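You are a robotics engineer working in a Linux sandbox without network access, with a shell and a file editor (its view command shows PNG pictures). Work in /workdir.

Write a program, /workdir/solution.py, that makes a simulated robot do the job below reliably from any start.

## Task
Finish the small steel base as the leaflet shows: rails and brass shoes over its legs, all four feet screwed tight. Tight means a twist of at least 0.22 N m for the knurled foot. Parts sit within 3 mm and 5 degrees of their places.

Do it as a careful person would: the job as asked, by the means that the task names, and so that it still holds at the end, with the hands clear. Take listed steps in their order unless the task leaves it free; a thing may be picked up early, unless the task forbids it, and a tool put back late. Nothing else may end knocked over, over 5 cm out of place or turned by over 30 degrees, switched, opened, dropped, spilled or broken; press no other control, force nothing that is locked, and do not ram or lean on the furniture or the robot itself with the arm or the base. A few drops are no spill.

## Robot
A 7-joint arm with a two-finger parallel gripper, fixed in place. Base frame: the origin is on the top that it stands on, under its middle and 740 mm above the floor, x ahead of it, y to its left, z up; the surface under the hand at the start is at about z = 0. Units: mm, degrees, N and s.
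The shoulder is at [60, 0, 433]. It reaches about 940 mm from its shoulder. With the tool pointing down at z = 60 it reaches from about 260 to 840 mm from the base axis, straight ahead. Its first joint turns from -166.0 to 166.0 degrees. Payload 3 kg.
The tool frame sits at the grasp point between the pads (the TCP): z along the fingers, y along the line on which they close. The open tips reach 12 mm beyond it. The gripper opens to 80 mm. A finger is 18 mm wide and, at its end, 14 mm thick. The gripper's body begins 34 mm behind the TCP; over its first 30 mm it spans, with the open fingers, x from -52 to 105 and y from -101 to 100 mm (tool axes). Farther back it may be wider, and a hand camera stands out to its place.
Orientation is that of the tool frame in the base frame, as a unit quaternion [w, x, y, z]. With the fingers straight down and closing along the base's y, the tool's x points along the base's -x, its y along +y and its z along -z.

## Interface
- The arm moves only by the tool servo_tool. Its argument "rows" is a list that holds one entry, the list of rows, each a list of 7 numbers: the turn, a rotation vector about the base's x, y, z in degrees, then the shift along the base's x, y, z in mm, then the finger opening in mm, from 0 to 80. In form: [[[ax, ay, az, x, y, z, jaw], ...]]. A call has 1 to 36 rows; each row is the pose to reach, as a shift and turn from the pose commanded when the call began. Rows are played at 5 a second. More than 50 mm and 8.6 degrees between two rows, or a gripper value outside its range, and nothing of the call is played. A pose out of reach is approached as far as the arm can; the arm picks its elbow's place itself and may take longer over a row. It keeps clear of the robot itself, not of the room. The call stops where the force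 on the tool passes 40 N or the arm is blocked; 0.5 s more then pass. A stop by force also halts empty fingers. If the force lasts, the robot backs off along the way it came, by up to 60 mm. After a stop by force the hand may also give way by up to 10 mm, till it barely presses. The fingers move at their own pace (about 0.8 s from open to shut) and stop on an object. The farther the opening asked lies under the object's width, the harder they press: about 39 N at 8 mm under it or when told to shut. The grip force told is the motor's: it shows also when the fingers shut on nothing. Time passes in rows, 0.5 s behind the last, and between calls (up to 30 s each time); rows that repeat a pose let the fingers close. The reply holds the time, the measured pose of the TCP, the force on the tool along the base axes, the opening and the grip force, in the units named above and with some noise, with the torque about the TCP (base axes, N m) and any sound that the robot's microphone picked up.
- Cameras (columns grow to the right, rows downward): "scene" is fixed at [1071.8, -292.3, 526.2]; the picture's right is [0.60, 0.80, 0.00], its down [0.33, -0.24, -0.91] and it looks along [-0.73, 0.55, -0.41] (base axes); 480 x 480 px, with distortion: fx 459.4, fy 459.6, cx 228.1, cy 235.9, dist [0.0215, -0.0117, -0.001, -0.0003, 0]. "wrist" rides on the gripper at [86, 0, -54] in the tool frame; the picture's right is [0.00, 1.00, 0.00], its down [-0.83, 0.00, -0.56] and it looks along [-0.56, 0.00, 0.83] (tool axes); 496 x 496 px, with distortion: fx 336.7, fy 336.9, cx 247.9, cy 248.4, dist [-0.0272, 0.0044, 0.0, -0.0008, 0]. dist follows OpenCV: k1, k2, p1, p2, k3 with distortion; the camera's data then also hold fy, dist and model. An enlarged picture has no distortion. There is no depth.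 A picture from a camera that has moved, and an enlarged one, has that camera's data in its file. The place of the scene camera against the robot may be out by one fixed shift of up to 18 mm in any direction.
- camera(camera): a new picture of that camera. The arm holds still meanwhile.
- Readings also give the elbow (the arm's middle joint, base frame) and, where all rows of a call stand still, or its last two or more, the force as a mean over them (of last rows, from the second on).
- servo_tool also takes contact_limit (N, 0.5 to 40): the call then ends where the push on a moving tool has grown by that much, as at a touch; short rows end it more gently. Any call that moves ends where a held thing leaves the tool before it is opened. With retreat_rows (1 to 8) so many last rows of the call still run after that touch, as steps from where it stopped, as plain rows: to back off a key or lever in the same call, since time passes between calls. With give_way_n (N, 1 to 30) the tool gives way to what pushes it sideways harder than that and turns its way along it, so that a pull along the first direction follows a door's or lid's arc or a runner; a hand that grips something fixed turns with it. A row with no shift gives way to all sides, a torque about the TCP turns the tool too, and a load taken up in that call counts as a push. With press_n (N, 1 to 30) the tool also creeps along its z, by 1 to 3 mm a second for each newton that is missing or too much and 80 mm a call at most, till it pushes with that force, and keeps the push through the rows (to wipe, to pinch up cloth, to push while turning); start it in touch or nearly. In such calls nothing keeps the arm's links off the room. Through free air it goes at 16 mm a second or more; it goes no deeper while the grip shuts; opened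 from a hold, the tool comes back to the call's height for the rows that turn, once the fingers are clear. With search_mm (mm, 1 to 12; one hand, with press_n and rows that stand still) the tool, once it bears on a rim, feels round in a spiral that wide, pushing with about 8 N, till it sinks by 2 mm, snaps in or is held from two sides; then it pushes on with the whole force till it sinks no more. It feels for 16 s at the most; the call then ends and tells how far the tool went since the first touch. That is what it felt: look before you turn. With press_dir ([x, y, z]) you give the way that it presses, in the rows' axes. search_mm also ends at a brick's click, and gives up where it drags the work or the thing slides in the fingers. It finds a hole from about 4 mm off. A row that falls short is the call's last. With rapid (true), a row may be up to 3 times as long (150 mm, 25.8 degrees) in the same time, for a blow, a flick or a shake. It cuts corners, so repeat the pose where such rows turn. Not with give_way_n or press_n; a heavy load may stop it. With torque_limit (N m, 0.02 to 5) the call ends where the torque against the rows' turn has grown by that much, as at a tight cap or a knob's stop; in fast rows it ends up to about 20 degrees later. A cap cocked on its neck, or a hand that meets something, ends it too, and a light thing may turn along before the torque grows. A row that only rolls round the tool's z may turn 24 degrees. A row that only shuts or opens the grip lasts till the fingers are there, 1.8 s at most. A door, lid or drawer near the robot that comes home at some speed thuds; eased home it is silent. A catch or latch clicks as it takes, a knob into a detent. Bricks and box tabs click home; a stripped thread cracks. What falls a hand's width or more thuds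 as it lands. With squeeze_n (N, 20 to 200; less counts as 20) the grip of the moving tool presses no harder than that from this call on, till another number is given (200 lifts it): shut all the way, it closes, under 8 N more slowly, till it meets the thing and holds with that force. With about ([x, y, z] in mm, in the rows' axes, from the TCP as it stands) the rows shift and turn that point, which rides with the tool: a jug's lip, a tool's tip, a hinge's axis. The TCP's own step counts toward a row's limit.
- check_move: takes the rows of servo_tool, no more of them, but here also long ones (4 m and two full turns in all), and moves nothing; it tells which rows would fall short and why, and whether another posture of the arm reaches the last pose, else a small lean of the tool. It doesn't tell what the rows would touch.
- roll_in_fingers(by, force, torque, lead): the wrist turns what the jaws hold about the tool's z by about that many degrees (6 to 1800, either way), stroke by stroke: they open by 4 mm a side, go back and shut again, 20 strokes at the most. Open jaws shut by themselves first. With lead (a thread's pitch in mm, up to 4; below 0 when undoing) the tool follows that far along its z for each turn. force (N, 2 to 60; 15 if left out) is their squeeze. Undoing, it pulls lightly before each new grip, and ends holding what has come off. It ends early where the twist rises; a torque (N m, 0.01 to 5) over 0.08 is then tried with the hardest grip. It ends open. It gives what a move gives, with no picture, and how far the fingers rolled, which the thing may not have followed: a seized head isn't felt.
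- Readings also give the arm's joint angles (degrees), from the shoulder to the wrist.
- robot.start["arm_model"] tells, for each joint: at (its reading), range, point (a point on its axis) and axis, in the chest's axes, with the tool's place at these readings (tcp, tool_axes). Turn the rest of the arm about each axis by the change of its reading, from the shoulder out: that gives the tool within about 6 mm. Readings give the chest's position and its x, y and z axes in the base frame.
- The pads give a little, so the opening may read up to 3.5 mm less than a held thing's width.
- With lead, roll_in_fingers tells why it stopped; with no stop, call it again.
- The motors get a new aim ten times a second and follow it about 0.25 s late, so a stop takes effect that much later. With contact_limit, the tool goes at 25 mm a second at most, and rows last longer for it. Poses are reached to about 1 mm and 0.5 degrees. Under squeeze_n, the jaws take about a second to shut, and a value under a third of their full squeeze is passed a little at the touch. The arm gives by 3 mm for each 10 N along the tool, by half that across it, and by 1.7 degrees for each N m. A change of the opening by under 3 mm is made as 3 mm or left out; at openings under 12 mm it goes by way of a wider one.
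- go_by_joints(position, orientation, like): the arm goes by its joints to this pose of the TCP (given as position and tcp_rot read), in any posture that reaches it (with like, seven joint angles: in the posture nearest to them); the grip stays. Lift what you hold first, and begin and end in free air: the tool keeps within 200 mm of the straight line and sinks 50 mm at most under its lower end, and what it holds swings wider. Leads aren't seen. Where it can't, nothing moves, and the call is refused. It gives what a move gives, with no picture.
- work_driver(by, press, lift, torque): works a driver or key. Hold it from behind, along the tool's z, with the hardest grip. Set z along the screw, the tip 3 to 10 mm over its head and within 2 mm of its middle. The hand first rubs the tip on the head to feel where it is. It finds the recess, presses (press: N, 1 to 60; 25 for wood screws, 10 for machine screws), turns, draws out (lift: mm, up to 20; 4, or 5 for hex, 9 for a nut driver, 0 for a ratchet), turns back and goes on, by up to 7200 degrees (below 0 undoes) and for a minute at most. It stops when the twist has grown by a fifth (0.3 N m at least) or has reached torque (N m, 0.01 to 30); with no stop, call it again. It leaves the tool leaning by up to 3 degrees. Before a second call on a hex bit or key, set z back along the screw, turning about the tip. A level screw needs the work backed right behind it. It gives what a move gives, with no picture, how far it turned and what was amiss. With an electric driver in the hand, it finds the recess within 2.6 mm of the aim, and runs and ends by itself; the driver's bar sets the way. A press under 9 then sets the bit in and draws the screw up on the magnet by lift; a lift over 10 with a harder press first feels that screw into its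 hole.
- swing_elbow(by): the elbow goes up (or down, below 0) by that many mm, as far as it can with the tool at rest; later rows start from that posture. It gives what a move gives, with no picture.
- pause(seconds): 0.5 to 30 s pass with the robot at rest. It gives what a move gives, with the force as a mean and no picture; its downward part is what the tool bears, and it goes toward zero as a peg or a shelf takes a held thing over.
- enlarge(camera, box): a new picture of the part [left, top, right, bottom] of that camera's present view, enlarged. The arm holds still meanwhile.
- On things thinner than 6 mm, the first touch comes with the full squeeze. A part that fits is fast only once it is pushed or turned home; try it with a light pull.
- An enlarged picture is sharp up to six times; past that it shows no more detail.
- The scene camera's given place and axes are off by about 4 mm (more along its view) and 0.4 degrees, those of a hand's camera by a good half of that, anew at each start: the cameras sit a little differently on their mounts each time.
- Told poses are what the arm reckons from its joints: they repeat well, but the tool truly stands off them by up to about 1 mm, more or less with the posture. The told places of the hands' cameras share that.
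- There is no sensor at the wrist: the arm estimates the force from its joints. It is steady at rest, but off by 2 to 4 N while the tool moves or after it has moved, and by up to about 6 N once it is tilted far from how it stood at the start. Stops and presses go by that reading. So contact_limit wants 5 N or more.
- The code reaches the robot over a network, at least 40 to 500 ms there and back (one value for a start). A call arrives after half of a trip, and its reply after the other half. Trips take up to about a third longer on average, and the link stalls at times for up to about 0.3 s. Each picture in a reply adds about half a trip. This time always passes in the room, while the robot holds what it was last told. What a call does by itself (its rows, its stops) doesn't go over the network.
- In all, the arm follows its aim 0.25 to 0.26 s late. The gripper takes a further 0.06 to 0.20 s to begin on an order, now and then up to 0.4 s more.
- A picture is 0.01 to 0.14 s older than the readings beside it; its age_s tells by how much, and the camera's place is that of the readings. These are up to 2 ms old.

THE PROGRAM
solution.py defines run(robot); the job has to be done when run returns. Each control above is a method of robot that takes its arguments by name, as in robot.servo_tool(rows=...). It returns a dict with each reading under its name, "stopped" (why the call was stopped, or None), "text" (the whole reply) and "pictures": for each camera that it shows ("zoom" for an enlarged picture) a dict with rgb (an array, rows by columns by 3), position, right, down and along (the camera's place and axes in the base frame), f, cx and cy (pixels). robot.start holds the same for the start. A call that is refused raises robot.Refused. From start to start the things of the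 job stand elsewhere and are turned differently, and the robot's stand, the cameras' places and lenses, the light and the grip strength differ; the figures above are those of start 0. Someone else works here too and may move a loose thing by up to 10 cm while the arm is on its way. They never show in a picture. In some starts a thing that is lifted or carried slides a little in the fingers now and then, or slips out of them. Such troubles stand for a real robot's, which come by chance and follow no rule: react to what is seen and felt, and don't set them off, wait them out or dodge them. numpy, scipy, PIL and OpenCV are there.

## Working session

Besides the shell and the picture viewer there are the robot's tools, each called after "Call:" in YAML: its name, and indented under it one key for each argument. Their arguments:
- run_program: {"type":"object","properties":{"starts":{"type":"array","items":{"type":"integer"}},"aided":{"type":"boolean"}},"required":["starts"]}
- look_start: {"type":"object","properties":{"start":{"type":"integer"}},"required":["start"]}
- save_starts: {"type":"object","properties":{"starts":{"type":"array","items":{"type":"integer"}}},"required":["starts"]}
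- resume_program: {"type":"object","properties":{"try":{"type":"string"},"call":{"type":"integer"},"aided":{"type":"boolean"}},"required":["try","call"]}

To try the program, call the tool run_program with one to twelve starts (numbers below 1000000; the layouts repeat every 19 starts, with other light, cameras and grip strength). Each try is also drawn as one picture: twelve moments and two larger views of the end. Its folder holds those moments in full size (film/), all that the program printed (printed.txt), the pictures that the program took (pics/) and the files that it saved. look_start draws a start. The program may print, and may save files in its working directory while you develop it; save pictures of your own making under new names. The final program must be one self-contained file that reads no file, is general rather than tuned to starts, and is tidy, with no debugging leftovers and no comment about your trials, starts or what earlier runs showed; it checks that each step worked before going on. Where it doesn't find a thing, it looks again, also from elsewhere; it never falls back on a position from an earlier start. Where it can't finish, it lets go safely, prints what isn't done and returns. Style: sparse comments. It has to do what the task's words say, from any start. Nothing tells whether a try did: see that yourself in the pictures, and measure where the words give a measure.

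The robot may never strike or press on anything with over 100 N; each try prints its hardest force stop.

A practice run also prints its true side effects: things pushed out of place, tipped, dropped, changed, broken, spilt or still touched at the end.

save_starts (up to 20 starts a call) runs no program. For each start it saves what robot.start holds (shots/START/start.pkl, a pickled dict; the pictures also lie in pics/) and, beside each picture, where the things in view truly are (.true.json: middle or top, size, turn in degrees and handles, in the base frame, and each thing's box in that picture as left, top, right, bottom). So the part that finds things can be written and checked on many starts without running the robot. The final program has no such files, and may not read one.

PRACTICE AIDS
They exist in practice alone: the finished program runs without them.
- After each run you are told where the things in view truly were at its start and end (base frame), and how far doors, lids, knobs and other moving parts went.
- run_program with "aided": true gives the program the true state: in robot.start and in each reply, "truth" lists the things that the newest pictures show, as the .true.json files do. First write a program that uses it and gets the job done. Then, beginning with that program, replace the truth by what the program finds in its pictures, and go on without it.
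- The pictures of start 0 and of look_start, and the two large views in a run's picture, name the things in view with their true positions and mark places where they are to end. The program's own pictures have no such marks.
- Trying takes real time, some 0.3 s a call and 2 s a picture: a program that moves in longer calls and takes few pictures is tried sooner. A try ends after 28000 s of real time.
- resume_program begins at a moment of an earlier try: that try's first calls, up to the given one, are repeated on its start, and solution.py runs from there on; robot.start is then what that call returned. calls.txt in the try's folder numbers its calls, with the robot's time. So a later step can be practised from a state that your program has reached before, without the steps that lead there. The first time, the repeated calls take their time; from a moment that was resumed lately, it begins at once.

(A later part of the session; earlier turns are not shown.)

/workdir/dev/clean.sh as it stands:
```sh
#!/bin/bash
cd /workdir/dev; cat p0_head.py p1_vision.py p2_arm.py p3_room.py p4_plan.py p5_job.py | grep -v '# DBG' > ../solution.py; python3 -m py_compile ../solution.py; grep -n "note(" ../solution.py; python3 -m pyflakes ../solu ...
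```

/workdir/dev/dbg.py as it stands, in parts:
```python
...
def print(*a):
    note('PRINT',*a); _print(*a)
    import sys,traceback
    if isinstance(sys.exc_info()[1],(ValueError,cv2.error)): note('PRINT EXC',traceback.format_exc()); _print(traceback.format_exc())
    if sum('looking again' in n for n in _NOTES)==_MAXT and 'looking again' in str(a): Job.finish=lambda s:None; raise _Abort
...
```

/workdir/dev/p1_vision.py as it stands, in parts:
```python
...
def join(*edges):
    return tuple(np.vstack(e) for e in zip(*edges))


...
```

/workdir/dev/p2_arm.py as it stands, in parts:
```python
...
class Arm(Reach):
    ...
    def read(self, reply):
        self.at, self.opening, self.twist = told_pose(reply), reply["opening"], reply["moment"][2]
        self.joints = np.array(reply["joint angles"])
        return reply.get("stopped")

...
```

View /workdir/dev/a.png

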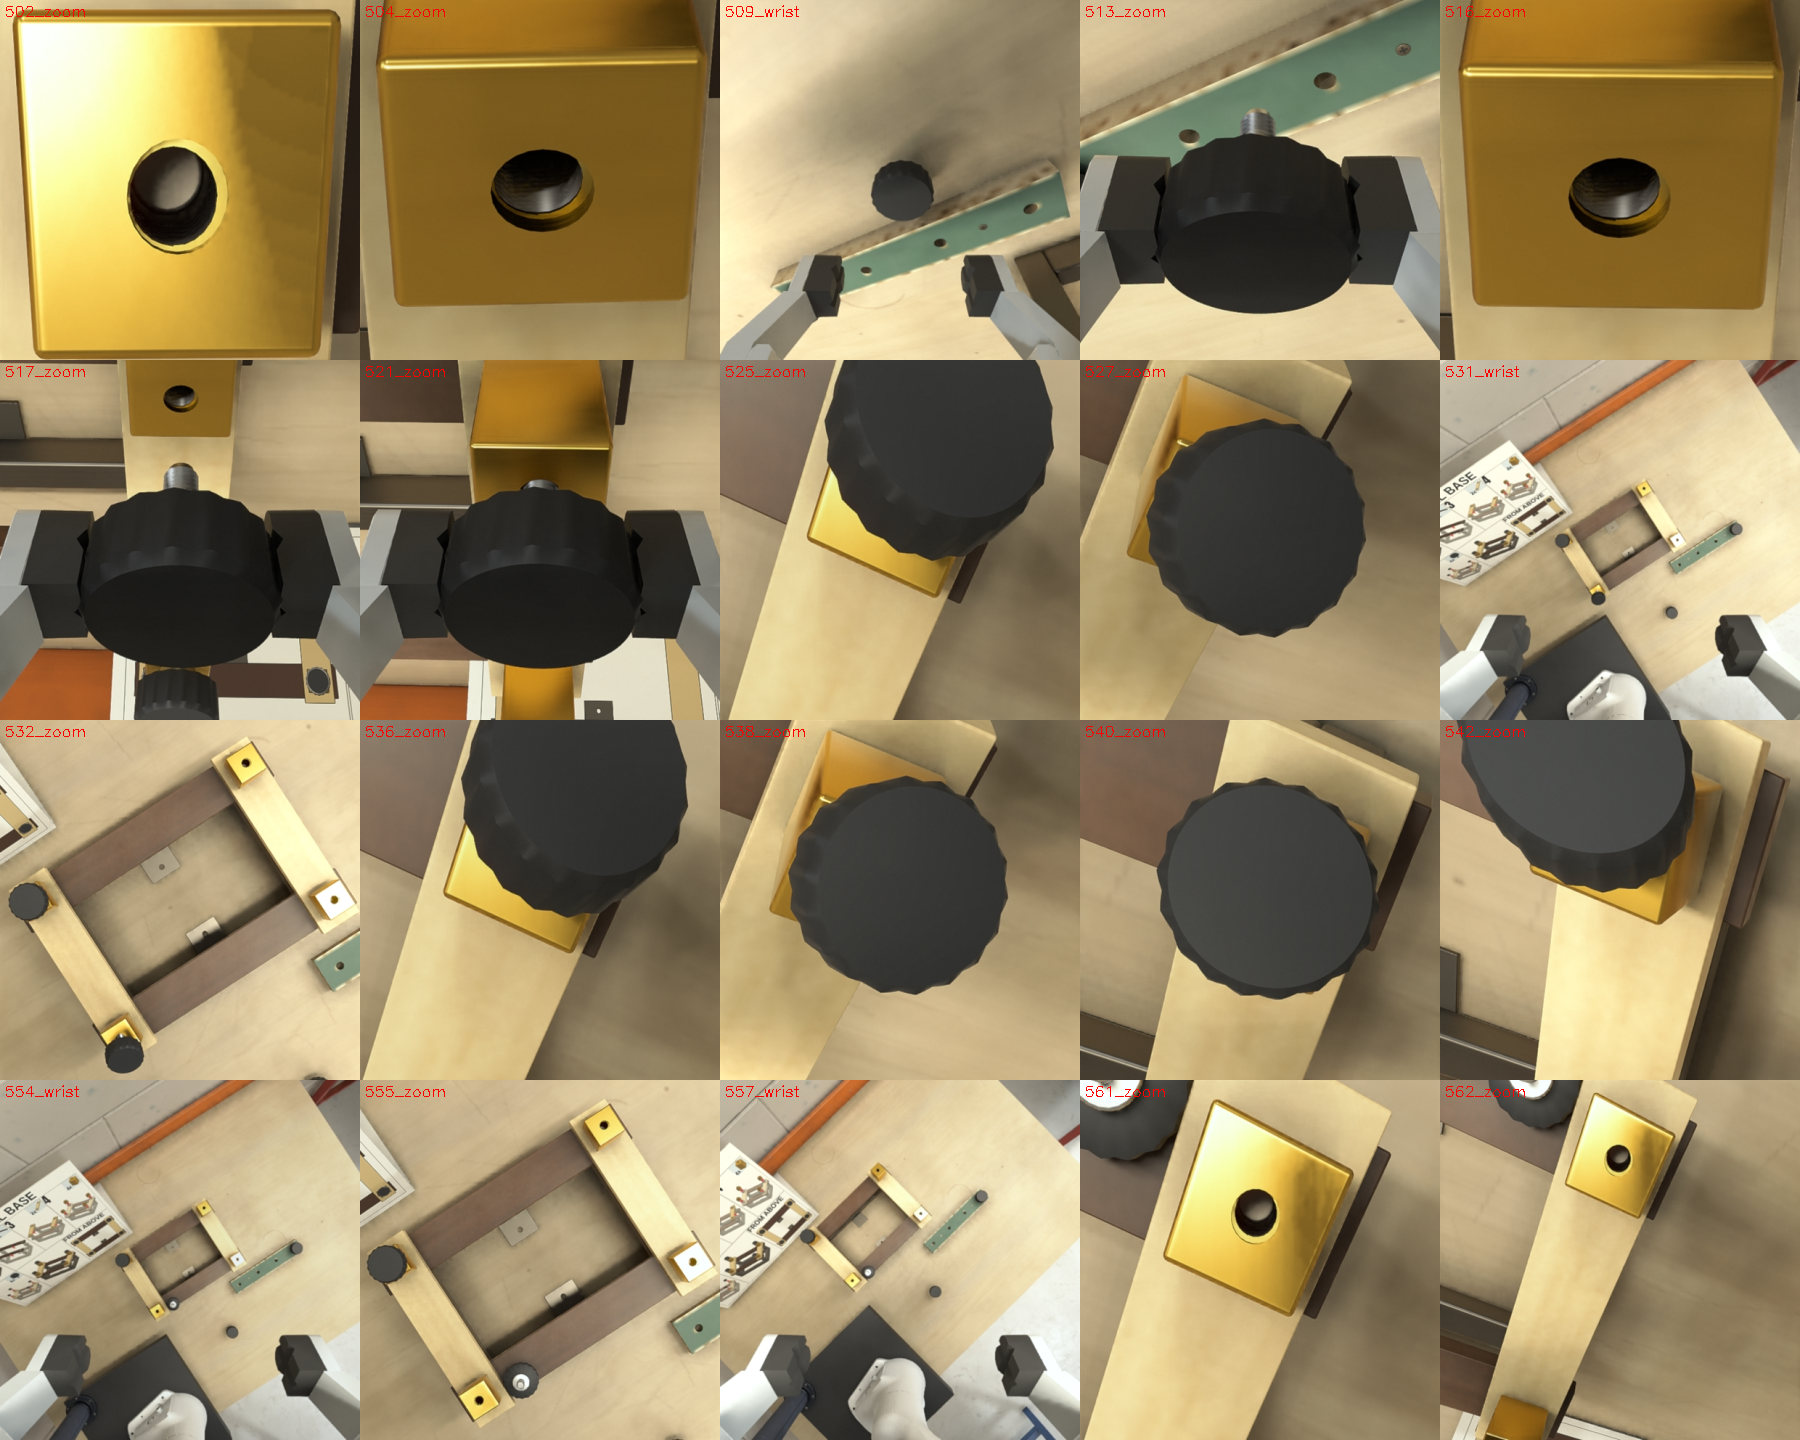

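```bash
cd /workdir; cat > dev/fs.py <<'E'
import glob,re,sys
for d in sorted(glob.glob('runs/0[23]*_start*')):
    if int(d[5:8])<int(sys.argv[1]): continue
    try: L=open(d+'/notes.txt').read().split('\n')
    except: continue
    on=False
    for k,l in enumerate(L):
        if 'PICK' in l: on='foot' in l; pk=l; sinks=[]; over=''
        if on and ' sink ' in l: sinks.append(l.split(' sink ')[1])
        if on and ' over ' in l: over=l.split(' over ')[1]
        if on and ' entered ' in l:
            f=next((m for m in L[k:] if re.search(r' foot \d ',m) or 'PRINT' in m),'')
            t=re.search(r'tilt (\d+)',pk).group(1)
            print(d[5:],l.split()[0],'t',t,'| over',over,'| sink',len(sinks),sinks[-1],'| ent',l.split('entered')[1],'|',' '.join(f.split()[3:]))
E
python dev/fs.py 28 | sed 's/  */ /g' | cut -c1-170
```

```text
028_start147 375 t 0 | over [ 0.19 -0.16 19.78] 0.06 | sink 3 0.5 [-0.18 -0.01] | ent 7.9 4.4 | foot 3 [-0.83 0.35 6.46]
028_start147 498 t 0 | over [ 0.15 0.07 19.88] 0.01 | sink 3 -0.0 [-0.03 0.4 ] | ent 7.4 2.9 | foot 2 [-0.47 0.56 5.79]
028_start147 628 t 7 | over [-0.4 -0.53 20. ] 0.07 | sink 3 -0.0 [0.24 0.21] | ent 7.5 1.2 | foot 1 [0.1 0.54 5.98]
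028_start147 753 t 42 | over [-0.22 0.37 20.02] 0.0 | sink 1 0.6 [0.19 0.2 ] | ent 7.3 0.7 | PRINT the foot wasn't seen in its leg; looking again
028_start148 307 t 0 | over [-0.14 -0.22 19.94] 0.03 | sink 1 -0.4 [ 0.62 -0.01] | ent 7.3 1.8 | foot 1 [-0.06 0.07 6.1 ]
028_start148 433 t 0 | over [ 0.02 0.51 20.05] 0.15 | sink 3 -0.0 [0.66 1.08] | ent 7.3 1.0 | foot 2 [-0.01 0.21 6.32]
028_start148 555 t 0 | over [-0.02 0.38 20.25] 0.09 | sink 1 0.1 [0.66 0.18] | ent 7.8 0.3 | foot 0 [0.12 0.61 5.5 ]
028_start148 672 t 7 | over [-0.12 0.61 20.82] 0.12 | sink 1 0.2 [0.58 0.03] | ent 7.9 0.5 | foot 3 [ 0.23 -0.16 6.03]
028_start149 336 t 0 | over [ 0.33 -0.08 20.37] 0.08 | sink 2 0.2 [-0.21 0.21] | ent 7.3 0.8 | foot 1 [0.39 0.24 5.82]
028_start149 458 t 7 | over [-0.01 0.32 20.06] -0.04 | sink 1 0.4 [-0.29 -0.1 ] | ent 8.5 1.0 | foot 0 [-0.3 -0.29 6.25]
028_start149 581 t 15 | over [ 0.14 -0.61 19.98] 0.08 | sink 2 0.4 [0.23 0.19] | ent 8.2 0.8 | foot 2 [0.14 0.23 5.69]
028_start149 707 t 49 | over [ 0.36 -0.39 20.04] 0.35 | sink 1 0.2 [0.25 0.55] | ent 7.1 0.2 | foot 3 [0.09 0.26 4.8 ]
028_start150 320 t 0 | over [ 0.27 -0.27 19.85] 0.12 | sink 1 -0.4 [-0.61 0.17] | ent 6.8 2.2 | foot 2 [0.09 0.4 5.12]
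028_start150 448 t 0 | over [-0.22 0.6 20.05] -0.13 | sink 1 0.5 [-0.35 0.73] | ent 7.9 0.2 | foot 1 [-0.26 0.3 6.05]
028_start150 576 t 24 | over [-0.04 -0.14 20.41] -0.02 | sink 3 0.2 [-0.11 0.56] | ent 8.5 1.5 | foot 3 [ 0.06 -0.11 6.06]
028_start150 701 t 49 | over [ 0.32 0.06 20.07] -0.07 | sink 3 -0.1 [-0.45 -1.71] | ent 5.7 0.4 | foot 0 [ 0.47 -0.62 6.3 ]
028_start151 449 t 0 | over [ 0.05 -0. 20.02] 0.05 | sink 1 -0.5 [0.04 0.4 ] | ent 7.4 1.3 | foot 3 [ 0.07 -0.01 6.34]
028_start151 573 t 0 | over [ 0.14 -0.26 19.73] 0.04 | sink 3 -1.2 [-0.13 0.01] | ent 5.7 0.1 | foot 2 [0.45 0.06 5.72]
028_start151 695 t 0 | over [ 0.35 -0.36 20.17] -0.01 | sink 3 -0.6 [-0.18 0.07] | ent 6.5 0.3 | foot 1 [-0.01 -0.43 6.98]
028_start151 831 t 42 | over [-0.37 -0.4 20.36] -0.02 | sink 5 0.2 [0.02 0.15] | ent 6.6 1.1 | foot 0 [0.17 0.18 5.96]
028_start153 285 t 0 | over [-0.16 -0.23 19.86] 0.1 | sink 1 -0.1 [-0.07 0.23] | ent 7.4 0.5 | foot 2 [-0.3 0.53 4.88]
028_start153 405 t 0 | over [ 0.1 -0.32 20.19] 0.04 | sink 1 0.4 [ 0.04 -0.22] | ent 7.7 0.6 | foot 1 [ 0.08 -0.19 6.1 ]
028_start153 535 t 24 | over [ 0.05 0.2 20.05] -0.01 | sink 2 0.5 [-0.38 1.02] | ent 8.0 0.1 | foot 3 [-0.89 -0.2 6.9 ]
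028_start153 658 t 15 | over [ 0.27 0.02 19.63] 0.04 | sink 1 0.1 [0.27 0.2 ] | ent 7.4 0.1 | foot 0 [-0.07 -0.17 5.56]
028_start154 422 t 0 | over [-0.03 -0.34 19.85] -0.07 | sink 3 0.1 [-0.04 0.21] | ent 7.2 0.9 | foot 2 [ 0.8 -1.26 5.63]
028_start154 555 t 0 | over [-0.11 -0.16 20.95] 0.03 | sink 3 0.5 [-0.11 0.03] | ent 6.7 4.7 | foot 1 [0.58 0.41 5.67]
028_start154 674 t 0 | over [-0.08 -0.11 19.98] -0.04 | sink 1 0.5 [-0.34 0.39] | ent 7.8 0.3 | foot 0 [0.61 0.2 5.56]
028_start154 800 t 24 | over [ 0.28 0.07 19.84] -0.01 | sink 3 0.3 [0.78 0.37] | ent 7.3 0.1 | foot 3 [1.58 1.11 5.54]
028_start157 335 t 0 | over [ 0.54 0.33 19.91] -0.01 | sink 1 -0.2 [ 0.64 -0.13] | ent 6.9 0.5 | foot 3 [ 0.01 -0.14 5.61]
028_start157 456 t 0 | over [ 0.06 0.26 20.04] -0.03 | sink 1 -0.1 [-0.02 0.07] | ent 7.1 1.0 | foot 1 [ 0.56 -0.23 5.49]
028_start157 578 t 0 | over [-0.3 0.59 20.25] 0.02 | sink 3 -0.7 [0.25 0.54] | ent 6.4 0.1 | foot 2 [-0.97 0.89 6.06]
028_start157 714 t 24 | over [-0.04 -0.49 19.65] -0.01 | sink 1 -0.2 [ 0.38 -0.59] | ent 7.2 0.3 | foot 0 [ 0.52 -0.51 5.8 ]
028_start158 320 t 0 | over [-0.17 0.23 19.57] -0.01 | sink 3 -0.0 [0.45 0.21] | ent 7.3 0.4 | foot 2 [ 0.37 -0.21 5.77]
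028_start158 440 t 7 | over [-0.12 0.12 20.09] -0.01 | sink 1 -0.3 [-0.06 -0.03] | ent 7.5 0.2 | foot 1 [0.48 0.31 5.15]
028_start158 563 t 0 | over [-0.07 0.17 20.31] -0.04 | sink 1 0.2 [-0.15 -0.14] | ent 7.6 0.4 | foot 3 [-0.42 -0.4 6.51]
028_start158 727 t 24 | over [ 0.17 0.4 20.6 ] 0.04 | sink 15 0.6 [-0.59 -0.16] | ent 9.3 1.2 | foot 0 [ 0.24 -0.03 5.8 ]
029_start141 356 t 0 | over [-0.28 0.02 19.77] 0.12 | sink 1 0.3 [-0.07 0.29] | ent 7.7 0.2 | foot 2 [-0.07 -0.02 6.53]
029_start141 475 t 0 | over [ 0.32 0.48 19.54] -0.09 | sink 1 0.0 [0.34 0.28] | ent 7.6 0.1 | foot 1 [0.12 0.02 5.74]
029_start141 599 t 0 | over [ 0.23 0.28 20.65] 0.1 | sink 1 0.5 [-0.02 0.11] | ent 8.0 0.5 | foot 3 [-0.18 -0.47 6.62]
029_start141 728 t 7 | over [ 0.26 0.43 19.77] 0.15 | sink 3 0.3 [0.14 0.68] | ent 8.2 0.2 | foot 0 [-0.07 -0.19 6.03]
029_start152 347 t 0 | over [ 0.19 0.16 19.6 ] 0.06 | sink 3 0.5 [-0.12 -0.29] | ent 7.7 2.2 | foot 2 [ 0.37 -0.39 5.86]
029_start152 468 t 0 | over [ 0.28 -0.04 19.98] 0.15 | sink 3 -0.4 [-1.15 0.13] | ent 7.0 0.4 | foot 1 [-0.36 0.13 5.97]
029_start152 591 t 7 | over [ 0.13 -0.06 19.96] 0.0 | sink 3 -1.3 [-0.66 -0.56] | ent 5.8 0.2 | foot 0 [ 0.62 -0.02 5.4 ]
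029_start152 707 t 0 | over [ 0.19 -0.09 20.02] -0.05 | sink 3 0.6 [-0.21 -0.17] | ent 7.7 0.2 | foot 3 [0.66 0.43 5.03]
029_start155 315 t 0 | over [-0.13 -0.24 20.43] -0.09 | sink 3 0.6 [0.45 0.76] | ent 8.1 7.9 | foot 2 [-1.18 1.12 6.15]
029_start155 447 t 0 | over [ 0.06 0.08 20.23] -0.05 | sink 1 -0.2 [ 0.25 -0.68] | ent 7.5 0.3 | foot 1 [-0.33 0.4 5.73]
029_start155 570 t 0 | over [-0.31 -0.45 19.65] -0.07 | sink 3 0.1 [0.13 0.07] | ent 7.5 0.5 | foot 0 [-0.23 0.91 5.77]
029_start155 690 t 0 | over [-0.05 -0.22 19.82] 0.0 | sink 3 0.1 [0.47 0.07] | ent 7.0 1.3 | foot 3 [0.24 0.43 4.35]
029_start156 437 t 0 | over [ 0.74 0.16 20.34] -0.01 | sink 3 0.4 [ 0.46 -0.24] | ent 7.7 3.6 | foot 0 [-0.13 -0.31 5.82]
029_start156 567 t 0 | over [-0.56 0.09 20.17] -0.03 | sink 1 0.4 [-0.2 0.23] | ent 8.2 0.1 | foot 1 [ 0.37 -0.03 5.68]
029_start156 690 t 0 | over [-0.06 0.32 20.42] -0.04 | sink 1 0.5 [0.03 0.31] | ent 8.1 0.2 | foot 2 [-0.35 0.41 6.26]
029_start156 821 t 0 | over [-0.12 0.01 20.03] 0.01 | sink 3 -0.6 [-0.26 0.02] | ent 6.7 0.2 | foot 3 [-0.53 1.08 5.75]
029_start159 384 t 0 | over [ 0.02 -0.06 19.87] 0.09 | sink 3 -0.4 [-0.41 -0.07] | ent 6.8 0.2 | foot 3 [-0.47 -0.15 7.29]
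029_start159 503 t 0 | over [ 0.41 -0.34 19.64] 0.03 | sink 1 -0.3 [ 0.41 -0.01] | ent 7.1 0.4 | foot 2 [0.18 0.58 5.09]
029_start159 619 t 15 | over [ 0.3 -0.39 20.5 ] 0.07 | sink 1 -0.1 [ 0.39 -0.5 ] | ent 7.5 0.7 | foot 1 [ 0.61 -0.13 5.79]
029_start159 746 t 49 | over [-0.07 0.52 20.67] -0.01 | sink 5 0.2 [-0.13 -0.8 ] | ent 6.9 2.9 | foot 0 [1.42 0.43 6.37]
029_start160 347 t 0 | over [-0.21 0.21 20.93] -0.01 | sink 1 -0.2 [0.21 0.3 ] | ent 7.2 1.9 | foot 2 [0.55 0.68 4.81]
029_start160 463 t 0 | over [ 0.37 0.1 20.32] 0.03 | sink 2 0.4 [0.18 0.43] | ent 8.0 1.3 | foot 1 [0.08 0.39 5.66]
029_start160 589 t 0 | over [ 0.69 0.17 20.75] 0.08 | sink 3 0.4 [0.4 0.2] | ent 8.0 0.9 | foot 3 [-0.22 -0.34 6.04]
029_start160 721 t 7 | over [ 0. -0.18 19.81] 0.05 | sink 3 0.6 [-0.05 0.31] | ent 8.7 0.6 | foot 0 [ 0.92 -0.11 5.68]
029_start161 377 t 0 | over [ 0.46 0.04 19.66] -0.0 | sink 3 1.2 [-0.6 0.1] | ent 8.7 3.5 | foot 1 [0.29 0.66 6.01]
029_start161 503 t 0 | over [-0.37 -0.42 20.23] -0.05 | sink 3 0.8 [0.26 0.09] | ent 8.2 0.6 | foot 2 [ 0.29 -1.33 5.75]
029_start161 634 t 0 | over [ 0.28 -0.34 20.23] -0.02 | sink 3 0.3 [0.3 0.25] | ent 7.6 0.4 | foot 0 [1. 0.35 4.73]
029_start161 754 t 0 | over [ 0.3 -0.16 20.14] -0.08 | sink 3 -0.4 [-0.22 0.29] | ent 7.2 0.6 | foot 3 [ 0.43 -0.39 6.37]
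029_start162 375 t 0 | over [ 0.48 -0.34 19.88] -0.01 | sink 2 -0.2 [ 0.06 -0.05] | ent 7.2 1.6 | foot 3 [-0.18 -0.04 5.99]
029_start162 492 t 0 | over [-0.2 0.34 20.08] -0.07 | sink 1 0.7 [-0.22 0.29] | ent 8.0 0.2 | foot 2 [0.21 0.54 5.34]
029_start162 613 t 7 | over [-0.32 -0.08 19.8 ] -0.02 | sink 1 -0.1 [-0.27 0.33] | ent 7.4 0.3 | foot 1 [-0.21 0.14 5.78]
029_start162 732 t 7 | over [ 0.15 0.36 19.96] 0.02 | sink 1 0.5 [-0.13 0.58] | ent 8.0 0.1 | foot 0 [ 0.52 -0.35 5.22]
029_start163 339 t 0 | over [-0.13 0.01 20.05] 0.04 | sink 3 0.1 [-0.12 -0.66] | ent 7.0 2.3 | foot 1 [-0.34 0.94 5.52]
029_start163 455 t 0 | over [ 0.37 0.06 19.68] -0.07 | sink 2 -0.0 [ 0.43 -0.45] | ent 7.5 1.3 | foot 2 [0.01 0.4 5.21]
029_start163 579 t 0 | over [-0.21 0.15 20.36] 0.07 | sink 3 -0.1 [ 0.18 -0. ] | ent 7.1 1.8 | foot 0 [0.43 1.18 5.24]
029_start163 700 t 0 | over [-0.04 0.07 20. ] -0.0 | sink 1 -0.2 [ 0.38 -0.45] | ent 7.4 1.3 | foot 3 [0.78 0.87 4.79]
029_start164 389 t 0 | over [-0.15 0.48 19.99] -0.15 | sink 3 -0.4 [-0.56 0.04] | ent 7.3 0.7 | foot 3 [ 0.03 -0.56 5.14]
029_start164 507 t 0 | over [-0.5 -0.29 20.09] -0.05 | sink 2 -0.0 [-0.26 0.45] | ent 7.5 0.3 | foot 2 [0.23 0.28 5.17]
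029_start164 631 t 24 | over [-0.27 0.03 19.68] -0.01 | sink 1 0.4 [-0.17 -0.13] | ent 7.7 0.0 | foot 1 [ 0.39 -0.01 6.12]
029_start164 750 t 7 | over [-0.24 -0.26 19.88] 0.01 | sink 1 0.3 [0.04 0.29] | ent 8.2 0.8 | foot 0 [ 0.42 -0.3 5.46]
029_start165 373 t 0 | over [-0.6 0.11 20.06] 0.01 | sink 1 -1.0 [0.03 0.19] | ent 6.1 0.6 | foot 3 [-0.32 0.48 6.39]
029_start165 505 t 0 | over [ 0.46 0.09 20.23] -0.0 | sink 1 0.0 [-0.17 -0.34] | ent 7.4 0.2 | foot 1 [ 0.18 -0.16 6.29]
029_start165 625 t 24 | over [-0.35 -0.48 20.48] 0.09 | sink 1 0.6 [-0.06 -0.12] | ent 7.9 0.2 | foot 2 [-0.11 0.03 6.33]
029_start165 754 t 49 | over [-0.3 -0.03 19.83] 0.06 | sink 1 1.1 [-0.54 0.49] | ent 5.1 2.1 | foot 0 [0.2 0.65 5.62]
030_start166 501 t 0 | over [-0.36 -0.29 20.33] -0.03 | sink 3 -0.2 [-0.15 0.53] | ent 7.3 3.3 | foot 3 [-0.55 0.46 6.06]
030_start166 529 t 0 | over [ 0.36 0.22 20.24] -0.02 | sink 3 0.2 [0.2 0.24] | ent 7.8 2.4 | foot 2 [ 0.15 -0.11 5.29]
030_start166 583 t 7 | over [ 0.11 -0.07 20.02] -0.09 | sink 1 -0.1 [-0.16 -0.09] | ent 7.7 0.2 | foot 1 [ 0.26 -0.25 6.5 ]
030_start166 608 t 0 | over [-0.09 -0.12 20.06] 0.0 | sink 1 0.2 [-0.1 0. ] | ent 7.6 0.7 | foot 0 [-0.4 -0.48 6.87]
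030_start167 469 t 0 | over [ 0.45 0.36 20.26] 0.06 | sink 2 0.9 [1.31 0.36] | ent 8.1 0.2 | foot 1 [0.4 0.35 5.36]
030_start167 494 t 0 | over [-0.11 0.17 20.5 ] 0.03 | sink 1 1.1 [0.99 0.5 ] | ent 8.4 0.2 | foot 2 [-0.08 0.11 5.52]
030_start167 522 t 0 | over [ 0.05 0.02 20.18] 0.08 | sink 1 1.2 [ 0.67 -0.29] | ent 8.5 0.4 | foot 0 [0.33 0.06 4.88]
030_start167 545 t 0 | over [-0.3 -0.01 19.81] -0.03 | sink 1 0.3 [ 1.12 -0.09] | ent 7.9 0.3 | foot 3 [0.46 0.57 4.87]
030_start168 448 t 0 | over [ 0.28 0.19 20.17] -0.03 | sink 1 0.4 [-0.34 -0.45] | ent 7.8 0.4 | foot 1 [ 0.17 -0.33 5.62]
030_start168 650 t 15 | over [-0.4 -0.06 19.47] -0.01 | sink 1 0.2 [-0.17 -0.24] | ent 8.0 1.7 | foot 2 [-0.02 0.45 5.78]
030_start168 723 t 49 | over [ 0.05 -0.12 19.75] -0.06 | sink 3 0.3 [-1.56 0.28] | ent 6.9 1.8 | foot 0 [0.47 0.32 5.95]
030_start169 424 t 0 | over [-0.44 0.42 19.38] -0.11 | sink 1 -1.2 [-0.39 0.29] | ent 6.2 0.2 | foot 2 [-0.82 0.06 6.3 ]
030_start169 450 t 24 | over [ 0.12 -0.46 20.02] 0.04 | sink 1 0.3 [0.57 0.01] | ent 7.8 0.2 | foot 1 [0.34 0.24 5.72]
030_start169 482 t 24 | over [-0.01 -0.03 20.35] 0.08 | sink 3 0.4 [1.31 0.15] | ent 7.9 0.5 | foot 3 [-0.02 0.31 6.09]
030_start169 510 t 49 | over [ 0.5 -0.1 20.21] -0.19 | sink 1 0.3 [0.23 0.44] | ent 6.8 0.3 | foot 0 [-0.21 0.09 6.06]
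030_start170 530 t 0 | over [-0.02 -0.03 20.33] 0.09 | sink 3 0.4 [0.25 0.66] | ent 7.6 2.1 | foot 3 [-0.46 1.35 5.66]
030_start170 560 t 0 | over [-0.06 0.43 19.99] -0.02 | sink 3 0.3 [0.37 0.24] | ent 7.4 3.4 | foot 2 [-0.51 -0.1 6.54]
030_start170 594 t 42 | over [-0.15 -0.3 20.51] -0.08 | sink 1 0.5 [ 0.51 -0.22] | ent 7.6 0.6 | foot 0 [-0.07 0.23 5.62]
030_start170 642 t 42 | over [ 0.36 0.03 20.63] 0.16 | sink 1 0.5 [ 0.53 -0.85] | ent 8.6 0.4 | foot 1 [0.47 0.13 5.22]
030_start171 523 t 0 | over [ 0.17 -0.08 20. ] 0.06 | sink 3 0.1 [-0.05 0.82] | ent 7.3 1.2 | foot 1 [-0.23 0.23 5.55]
030_start171 550 t 0 | over [ 0.31 -0.3 20.13] 0.11 | sink 1 1.0 [-0.18 0.7 ] | ent 8.4 0.5 | foot 0 [ 0.62 -0.12 5.75]
030_start171 576 t 7 | over [-0.33 -0.31 19.85] 0.18 | sink 3 0.2 [0.3 0.06] | ent 8.0 1.7 | foot 2 [ 0.53 -0.44 5.59]
030_start171 601 t 0 | over [-0.27 -0.56 20.14] -0.03 | sink 1 0.8 [-0.05 0.92] | ent 8.5 0.1 | foot 3 [0.62 0.22 5.95]
030_start172 475 t 0 | over [-0.48 0.02 19.6 ] 0.02 | sink 1 0.1 [0.42 0.63] | ent 7.5 1.6 | foot 2 [0.21 0.08 5.44]
030_start172 501 t 0 | over [ 0.12 -0.08 20.32] -0.08 | sink 1 0.5 [0.31 0.59] | ent 8.2 0.5 | foot 1 [0.48 0.66 4.77]
030_start172 527 t 24 | over [ 0.09 0.12 19.96] 0.03 | sink 2 0.7 [1.42 0.54] | ent 8.5 0.9 | foot 3 [-0.27 -0.19 6.08]
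030_start172 553 t 15 | over [ 0.09 -0.16 19.62] -0.01 | sink 2 0.2 [0.68 0.44] | ent 8.0 0.7 | foot 0 [0.32 0.1 5.94]
030_start173 632 t 0 | over [ 0.18 0.07 19.83] -0.04 | sink 1 -0.3 [-0.47 0.09] | ent 6.5 0.4 | foot 1 [0.4 0.89 4.91]
030_start173 658 t 0 | over [-0.54 0.27 20.01] 0.07 | sink 2 0.1 [-0.52 0.16] | ent 7.8 0.9 | foot 2 [ 0.28 -0.33 5.81]
030_start173 689 t 24 | over [ 0.28 0.35 20.74] -0.1 | sink 1 0.4 [-0.33 0.16] | ent 7.9 2.2 | foot 0 [ 0.85 -0.02 5.6 ]
030_start173 717 t 24 | over [-0.19 0.13 20.15] -0.04 | sink 3 -1.1 [ 0.23 -0.37] | ent 6.3 0.2 | foot 3 [1.4 1.67 4.8 ]
030_start175 587 t 0 | over [ 0.28 -0.04 19.79] 0.01 | sink 1 0.1 [0.41 0.15] | ent 7.7 0.4 | foot 0 [0.36 0.17 5.65]
030_start175 615 t 0 | over [ 0.47 0.42 20. ] -0.06 | sink 1 0.4 [0.52 0.18] | ent 7.9 0.4 | foot 1 [0.21 0.32 5.01]
030_start175 640 t 0 | over [ 0.15 -0.32 19.9 ] -0.06 | sink 1 -0.2 [ 0.11 -0.39] | ent 7.3 0.2 | foot 2 [-0.42 -0.16 5.71]
030_start175 666 t 0 | over [-0.23 0.28 20.06] -0.03 | sink 2 0.8 [ 0.18 -0.08] | ent 8.3 0.2 | foot 3 [-0.07 0.45 5.44]
031_start176 352 t 0 | over [ 0.31 0.18 20.24] 0.12 | sink 3 0.1 [-0.1 0.1] | ent 7.8 1.8 | foot 3 [-0.21 0.57 5.97]
031_start176 469 t 0 | over [-0.43 -0.02 19.54] 0.0 | sink 1 -1.4 [ 0.21 -0.58] | ent 6.6 0.1 | foot 1 [0.37 0.37 6.39]
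031_start176 587 t 0 | over [ 0.19 0.06 20.18] 0.1 | sink 3 0.1 [ 0.5 -0.8] | ent 7.5 1.0 | foot 2 [ 0.43 -0.3 5.32]
031_start176 707 t 24 | over [-0.24 -0.09 20.38] 0.04 | sink 1 0.4 [ 0.05 -0.34] | ent 7.8 0.4 | foot 0 [-0.68 0.14 5.85]
031_start177 401 t 0 | over [ 0.55 0.56 20.45] -0.04 | sink 1 0.1 [-0.42 0.38] | ent 7.9 0.1 | foot 2 [0.06 0.23 5.94]
031_start177 517 t 7 | over [ 0.46 -0. 19.96] -0.03 | sink 1 -0.0 [-0.18 0.34] | ent 7.9 0.6 | foot 1 [0.34 0.21 5.5 ]
031_start177 639 t 24 | over [-0.04 -0.07 20.02] 0.0 | sink 1 0.0 [-0.2 0.38] | ent 7.5 0.5 | foot 3 [-0.29 -0.09 5.43]
031_start177 760 t 42 | over [-0.07 0.51 19.6 ] 0.06 | sink 3 0.4 [-1.1 -0.9] | ent 7.2 2.8 | foot 0 [6.32 5.3 4.48]
031_start177 889 t 42 | over [ 0.33 0.1 20.36] 0.02 | sink 3 -0.2 [-0.6 -0.4] | ent 6.9 0.6 | PRINT no free way for the hand was found; looking again
031_start178 380 t 0 | over [ 0.21 -0.49 20.04] -0.05 | sink 1 0.6 [0.86 0.79] | ent 8.5 0.7 | foot 3 [ 0.32 -0.29 5.42]
031_start178 500 t 0 | over [ 0.17 -0.11 20.1 ] 0.03 | sink 1 -0.3 [0.16 0.15] | ent 7.1 1.9 | foot 2 [0.24 0.37 5.39]
031_start178 623 t 15 | over [ 0.2 0.19 20.3 ] 0.08 | sink 3 -0.0 [ 0.1 -0.1] | ent 6.2 0.4 | foot 1 [0.52 0.68 5.75]
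031_start178 747 t 49 | over [ 0.39 -0.02 20.08] 0.19 | sink 1 0.3 [ 0.06 -0.33] | ent 6.8 0.5 | foot 0 [ 0.24 -0.57 6.43]
031_start179 386 t 0 | over [ 0.2 0.23 20.4 ] 0.08 | sink 1 -0.6 [-0.46 -0.05] | ent 7.0 0.1 | foot 2 [-0.87 -0.07 7.35]
031_start179 509 t 0 | over [ 0.03 -0.54 19.92] 0.06 | sink 1 0.4 [ 0.59 -0.01] | ent 7.6 0.3 | foot 1 [0.71 0.14 5.42]
031_start179 636 t 0 | over [-0.32 0.17 20.13] -0.01 | sink 1 -0.5 [0.22 0.24] | ent 7.2 0.5 | foot 3 [-0.16 -0.4 6.42]
031_start179 761 t 7 | over [ 0.38 -0.11 20.16] 0.04 | sink 1 -0.1 [0.3 0.1] | ent 7.7 0.2 | foot 0 [-0.41 0.11 5.76]
031_start180 381 t 0 | over [-0.26 -0.12 20.13] -0.09 | sink 3 1.0 [ 0.3 -0.3] | ent 8.4 0.2 | foot 1 [0.06 0.49 4.58]
031_start180 511 t 0 | over [-0.09 -0.02 20.32] 0.01 | sink 3 0.4 [0.3 0.1] | ent 7.9 0.9 | foot 2 [0.36 0.31 6.09]
031_start180 637 t 0 | over [-0.01 0.11 19.76] 0.01 | sink 2 0.6 [ 0.2 -0.2] | ent 8.0 0.8 | foot 0 [0.55 1.28 5.04]
031_start180 752 t 0 | over [ 0.42 -0.44 20.32] -0.06 | sink 1 0.6 [ 0.22 -0.37] | ent 8.5 0.2 | foot 3 [0.6 0.84 4.79]
031_start181 331 t 0 | over [-0.49 -0. 19.83] 0.08 | sink 1 -0.2 [ 0.04 -0.06] | ent 7.6 0.6 | foot 3 [ 0.07 -0.11 5.95]
031_start181 455 t 0 | over [-0.24 0.18 19.97] 0.05 | sink 3 0.1 [0.1 0.2] | ent 7.4 1.6 | foot 2 [ 0.12 -0.02 5.25]
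031_start181 571 t 7 | over [-0.34 0.12 20.25] 0.01 | sink 1 0.2 [-0. 0.2] | ent 8.1 0.3 | foot 1 [-0.21 0.57 5.35]
031_start181 691 t 7 | over [ 0.07 0.32 19.95] 0.03 | sink 2 0.6 [-0.1 0. ] | ent 8.3 1.7 | foot 0 [-0.37 -0.52 6.05]
031_start182 328 t 0 | over [-0.2 0.33 20.03] 0.01 | sink 3 0.2 [-0.2 -0.4] | ent 7.8 0.2 | foot 1 [-0.07 0.36 5.57]
031_start182 455 t 0 | over [-0.03 -0.47 20.49] -0.04 | sink 1 0.1 [ 0.33 -0.34] | ent 8.1 0.4 | foot 2 [0.23 0.65 5.72]
031_start182 585 t 0 | over [-0.05 0.16 20.26] -0.09 | sink 3 0.5 [-0.1 -0.1] | ent 7.9 0.1 | foot 0 [0.27 0.69 4.82]
031_start182 711 t 0 | over [ 0.36 0.29 20.07] -0.37 | sink 3 0.1 [ 0.2 -0.1] | ent 7.5 1.2 | foot 3 [1.01 0.57 5.6 ]
031_start183 318 t 0 | over [-0.27 -0.49 19.76] 0.08 | sink 2 -0.1 [0.2 0. ] | ent 7.2 0.4 | foot 3 [-0.21 0.31 5.33]
031_start183 438 t 0 | over [ 0.2 0.42 20.15] -0.05 | sink 3 0.7 [0.2 0. ] | ent 8.1 0.3 | foot 2 [-0.56 0.15 6.09]
031_start183 570 t 33 | over [ 0.23 -0.27 20.16] -0.02 | sink 1 0.4 [-0.03 -0.15] | ent 7.2 0.7 | foot 0 [-0.33 -0.44 6.31]
031_start183 699 t 7 | over [-0.15 0.48 19.78] -0.06 | sink 1 0.7 [-0.26 0.03] | ent 7.6 0.2 | foot 1 [-0.1 0.53 5.9 ]
031_start184 388 t 0 | over [ 0.29 -0.42 20.24] 0.02 | sink 1 0.2 [ 0.12 -0.72] | ent 8.1 0.7 | foot 3 [ 0.35 -0.43 5.89]
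031_start184 510 t 0 | over [ 0.24 0.12 19.88] 0.08 | sink 1 -0.5 [0.41 0.08] | ent 7.2 0.2 | foot 1 [0.42 0.04 5.36]
031_start184 637 t 24 | over [ 0.29 0.26 20.34] -0.02 | sink 4 -0.3 [-0.5 0.4] | ent 7.3 1.4 | foot 2 [ 0.84 -0.45 5.61]
031_start184 764 t 49 | over [ 0.29 0.21 20.01] 0.04 | sink 3 0.3 [0.3 0.62] | ent 5.7 0.8 | foot 0 [ 0.08 -0.43 6.42]
031_start185 352 t 0 | over [-0.16 -0. 20.16] 0.07 | sink 3 0.4 [-0.6 0. ] | ent 7.5 0.5 | foot 3 [-0.35 -0.78 6.18]
031_start185 477 t 0 | over [-0.12 0.01 20.36] 0.05 | sink 1 0.4 [-0.4 0.14] | ent 7.3 0.7 | foot 2 [0.06 0.26 5.82]
031_start185 596 t 7 | over [-0.18 0.29 20.26] 0.1 | sink 3 0.6 [-0.3 -0.3] | ent 7.9 0.4 | foot 1 [ 0.18 -0.25 5.86]
031_start185 719 t 0 | over [-0.2 0.07 19.88] 0.01 | sink 1 -1.0 [-0.82 0.03] | ent 6.5 0.1 | foot 0 [-0.55 -0.34 7.01]
031_start186 339 t 0 | over [-0.37 0.22 19.97] 0.06 | sink 3 0.3 [0.4 0.1] | ent 7.7 0.8 | foot 1 [-0. 1.18 4.77]
031_start186 461 t 0 | over [ 0. -0.32 19.87] 0.03 | sink 3 0.2 [-0.4 -0.3] | ent 7.4 2.1 | foot 2 [0.21 0.01 6.01]
031_start186 582 t 0 | over [-0.24 0.01 20.06] 0.12 | sink 3 0.2 [ 0.6 -0.4] | ent 7.6 1.2 | foot 0 [0.53 0.34 5.17]
031_start186 710 t 0 | over [ 0.32 -0.02 20.06] -0.07 | sink 3 0.6 [ 0.4 -0.4] | ent 8.1 1.2 | foot 3 [1.1 0.44 5.69]
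031_start187 364 t 0 | over [ 0.47 0.17 20.04] 0.11 | sink 3 0.3 [-0.1 -0.2] | ent 7.9 0.1 | foot 1 [-0.02 -0.18 5.64]
031_start187 479 t 7 | over [ 0.33 -0.27 20.61] -0.08 | sink 1 0.1 [-0.26 -0.4 ] | ent 8.3 0.3 | foot 0 [-0.66 -0.25 5.96]
031_start187 600 t 15 | over [-0.29 0.16 20.41] -0.08 | sink 3 0.5 [-0.2 -0.8] | ent 7.9 1.0 | foot 2 [-0.35 0.58 5.71]
031_start187 719 t 49 | over [ 0.19 0.02 19.77] -0.04 | sink 2 0.2 [-0.3 0. ] | ent 7.4 0.1 | foot 3 [-0.13 0.1 5. ]
034_start179 368 t 0 | over [ 0.01 -0.25 19.61] -0.01 | sink 1 -1.1 [-0.56 -0.24] | ent 6.6 0.2 | foot 2 [-0.96 -0.12 6.8 ]
034_start179 495 t 0 | over [-0.17 0.19 20.2 ] 0.05 | sink 1 -0.2 [0.18 0.04] | ent 7.5 1.5 | foot 1 [0.45 0.22 5.74]
034_start179 619 t 0 | over [-0.18 0.07 20. ] 0.05 | sink 1 -0.2 [ 0.1 -0.04] | ent 7.5 0.2 | foot 3 [-0.31 -0.02 6.22]
034_start179 746 t 7 | over [-0.18 0.05 20.28] 0.04 | sink 1 -0.7 [0.12 0.21] | ent 7.1 0.3 | foot 0 [-0.29 0.24 5.82]
034_start180 527 t 0 | over [-0.11 -0.08 19.82] -0.01 | sink 3 0.1 [-0.1 -0.3] | ent 7.6 1.0 | foot 1 [ 0.25 -0.45 5.6 ]
034_start180 651 t 0 | over [-0.08 0.28 19.58] -0.02 | sink 2 0.4 [ 0.3 -0.2] | ent 8.2 0.1 | foot 2 [-0.14 0.48 5.26]
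034_start180 791 t 0 | over [-0.19 0.19 20.11] 0.08 | sink 3 0.3 [ 0.6 -0.2] | ent 7.5 0.7 | foot 0 [0.23 1.08 4.96]
034_start180 920 t 0 | over [-0.25 -0.22 20.08] 0.04 | sink 2 0.5 [ 0.2 -0.4] | ent 7.8 0.8 | foot 3 [0.34 0.24 6.04]
034_start182 327 t 0 | over [ 0.05 -0.14 20.39] -0.0 | sink 3 -0.2 [0.2 0.1] | ent 7.4 1.1 | foot 1 [0.01 0.62 5.75]
034_start182 447 t 0 | over [-0.06 -0.23 19.91] 0.08 | sink 2 -0.2 [-0.1 -0.3] | ent 7.2 0.8 | foot 2 [0.04 0.23 5.2 ]
034_start182 575 t 0 | over [ 0.52 -0.05 19.6 ] 0.07 | sink 3 0.4 [-0.3 -0.2] | ent 8.0 0.2 | foot 0 [0.51 0.29 5.38]
034_start182 699 t 0 | over [-0.07 -0.01 20.26] -0.14 | sink 3 0.3 [ 0.1 -0.7] | ent 7.8 0.3 | foot 3 [0.87 0.03 5.36]
```

```bash
cd /workdir; grep -n -E "PICK foot| over | sink |entered| foot [0-9] |PRINT|STOPPED|SOUND" runs/027_start146/notes.txt | sed -n '/PICK foot/,$p' | cut -c1-170 | head -70; diff <(sed -n '/def install/,/def seated/p' dev/bak25/p5_job.py) <(sed -n '/def install/,/def seated/p' dev/p5_job.py)
```

```text
40:78 t=152 c=44 PICK foot [301. -72.  18.] 95 grip [ -4.  -0. -12.] tilt 42 jaw 50 lifts 3
59:118 t=277 c=54 over [ 0.27  0.13 65.15] -0.05
60:119 t=283 c=54 sink 3.6 [0.35 0.11]
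77:160 t=383 c=63 over [-0.08 -0.58 64.8 ] -0.01
78:161 t=389 c=63 sink 0.2 [0.32 0.23]
91:183 t=434 c=64 over [-0.44 -0.52 50.55] -0.21
92:184 t=436 c=64 sink 43.4 [0.56 0.26]
93:185 t=440 c=64 sink 1.7 [1.06 0.16]
98:196 t=467 c=67 STOPPED stopped in row 5: the held thing left the tool; the commanded pose is now the measured one
99:196 t=467 c=67 PRINT the arm was stopped: stopped in row 5: the held thing left the tool; looking again
124:258 t=612 c=82 over [ 0.22  0.12 50.94] 0.05
125:259 t=617 c=82 sink 0.2 [ 0.11 -0.27]
137:281 t=665 c=84 over [ 0.    0.22 36.73] 0.18
138:282 t=669 c=84 sink -0.4 [0.4  0.22]
140:283 t=669 c=84 entered 0.3 1.0
152:306 t=720 c=86 over [ 0.04  0.43 36.85] -0.04
153:307 t=724 c=86 sink 0.2 [-0.33 -0.07]
155:308 t=724 c=86 entered 0.5 0.3
168:328 t=768 c=87 over [ 0.28  0.09 37.33] -0.09
169:329 t=772 c=87 sink 0.4 [ 0.17 -0.04]
171:330 t=772 c=87 entered 0.8 0.2
179:343 t=793 c=89 PRINT the brass shoe isn't where it was; looking again
196:382 t=878 c=94 over [-0.13  0.05 36.93] -0.07
197:383 t=882 c=94 sink 0.2 [-0.15 -0.48]
199:384 t=882 c=94 entered 1.1 1.0
204:391 t=896 c=97 PICK foot [470.  61.  26.] 2 grip [ 0.  0. -5.] tilt 0 jaw 50 lifts 2
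211:402 t=922 c=98 over [-0.15 -0.05 20.62] -0.02
212:403 t=925 c=98 STOPPED stopped in row 15: the force on the tool passed its limit at 51 N (the readings are from after the stop); the commanded pose is now the measure
213:403 t=925 c=98 sink 0.9 [-0.57  0.24]
215:404 t=925 c=98 entered 5.8 0.2
218:410 t=936 c=98 foot 3 [-1.03 -0.38  6.22]
235:504 t=1101 c=99 foot 3 [0.05 3.72 0.56]
240:512 t=1117 c=101 PICK foot [350. 140.  27.] 4 grip [-0.  0. -5.] tilt 0 jaw 50 lifts 2
247:526 t=1152 c=102 over [ 0.35  0.13 19.82] -0.02
248:527 t=1156 c=102 sink 0.5 [ 0.57 -0.04]
250:528 t=1156 c=102 entered 5.6 0.0
253:534 t=1167 c=102 foot 1 [ 0.4  -0.04  4.77]
270:628 t=1328 c=103 foot 1 [-1.87 -2.08  0.39]
274:632 t=1336 c=105 PICK foot [189.  77.  27.] 1 grip [ 0.  0. -5.] tilt 24 jaw 50 lifts 2
281:646 t=1378 c=106 over [-0.28  0.01 19.77] -0.08
282:647 t=1380 c=106 sink 8.7 [-0.   -0.31]
283:648 t=1382 c=106 sink 8.7 [-0.1  -0.31]
284:650 t=1392 c=106 sink 5.1 [0.5  0.49]
285:651 t=1394 c=106 sink 4.2 [ 1.1  -0.21]
286:653 t=1403 c=106 sink 1.7 [0.7  0.29]
288:654 t=1403 c=106 entered 5.4 1.2
289:655 t=1406 c=106 SOUND [('heard', 'thud, thud')]
309:682 t=1439 c=107 foot 2 [-41.98 -26.25   1.58]
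310:686 t=1452 c=107 PRINT the fingers missed the foot; looking again
341:727 t=1508 c=110 PRINT the foot wasn't seen in its leg; looking again
435:854 t=1682 c=124 PICK foot [414. 218.  18.] 95 grip [ 0.  0. -8.] tilt 49 jaw 50 lifts 2
442:868 t=1721 c=125 over [-0.05 -0.47 20.35] -0.07
443:869 t=1724 c=125 sink 8.9 [ 0.38 -0.26]
444:870 t=1726 c=125 sink 8.9 [ 0.38 -0.26]
445:872 t=1735 c=125 sink 5.2 [ 0.68 -0.56]
446:873 t=1737 c=125 sink 4.5 [-0.02 -0.96]
447:875 t=1746 c=125 sink -0.2 [-0.52 -0.46]
449:876 t=1746 c=125 entered 5.0 0.4
452:884 t=1761 c=125 foot 0 [-0.78  1.2   5.95]
469:978 t=1919 c=125 foot 0 [-0.84  0.47  0.24]
488:1016 t=1972 c=133 PRINT no loose foot was found; looking again
506:1056 t=2030 c=134 foot 2 [-39.65 -26.34   3.53]
535:1081 t=2059 c=135 foot 2 [ -9.28  13.42 -48.13]
536:1081 t=2059 c=135 PRINT the foot wasn't seen in its leg; looking again
557:1121 t=2116 c=137 foot 2 [-39.59 -26.31   3.52]
585:1146 t=2146 c=137 foot 2 [-15.82  -8.77   1.88]
586:1150 t=2158 c=137 PRINT the fingers missed the foot; looking again
607:1188 t=2212 c=139 foot 2 [-39.47 -25.59   1.08]
608:1192 t=2225 c=139 PRINT the fingers missed the foot; looking again
637:1234 t=2282 c=141 PRINT the foot wasn't seen in its leg; looking again
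15c15
<             arm.move((seat + UP * (ENTRY[kind] + 5)) * self.grip, mm=5, deg=1.5, rest=2)
---
>             arm.move((seat + UP * (ENTRY[kind] + 5)) * self.grip, mm=5, deg=1.5, rest=2, squeeze_n=24 if kind is FOOT else 200)
17c17
<             rest, enough = (THREAD - 1, 2.5) if kind is FOOT else (0.5, 4.5)
---
>             rest, enough = (THREAD + 1.5, 1.5) if kind is FOOT else (0.5, 4.5)  # a foot finds its thread by itself
22c22,23
<                 home = part.pose.p[2] - seat.p[2] < 5.5 + THREAD * (kind is FOOT) and part.lean < 12
---
>                 height = part.pose.p[2] - seat.p[2]
>                 home = height < 14 if kind is SHOE else height < THREAD + 5.5 and part.lean < 12
```

```bash
cd /workdir; cat > solution.py <<'E'
import numpy as np
def run(robot):
    def show(tag):
        r=robot.enlarge(camera="wrist",box=[150,130,350,330])
        T=[t for t in r['truth'] if 'foot' in str(t.get('name')) or 'shoe' in str(t.get('name'))]
        print(tag,[{k:v for k,v in t.items() if k not in('box','size')} for t in T])
    s=robot.start
    print({k:s.get(k) for k in('position','tcp_rot','opening','wrist_force')})
    show('held')
    for jaw in (38,41,47):
        r=robot.servo_tool(rows=[[[0,0,0,0,0,0,jaw]]*4]); print(r['position'],r['opening'],r['wrist_force'],r.get('heard'))
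        show(jaw)
E
```

```text
(no output)
```

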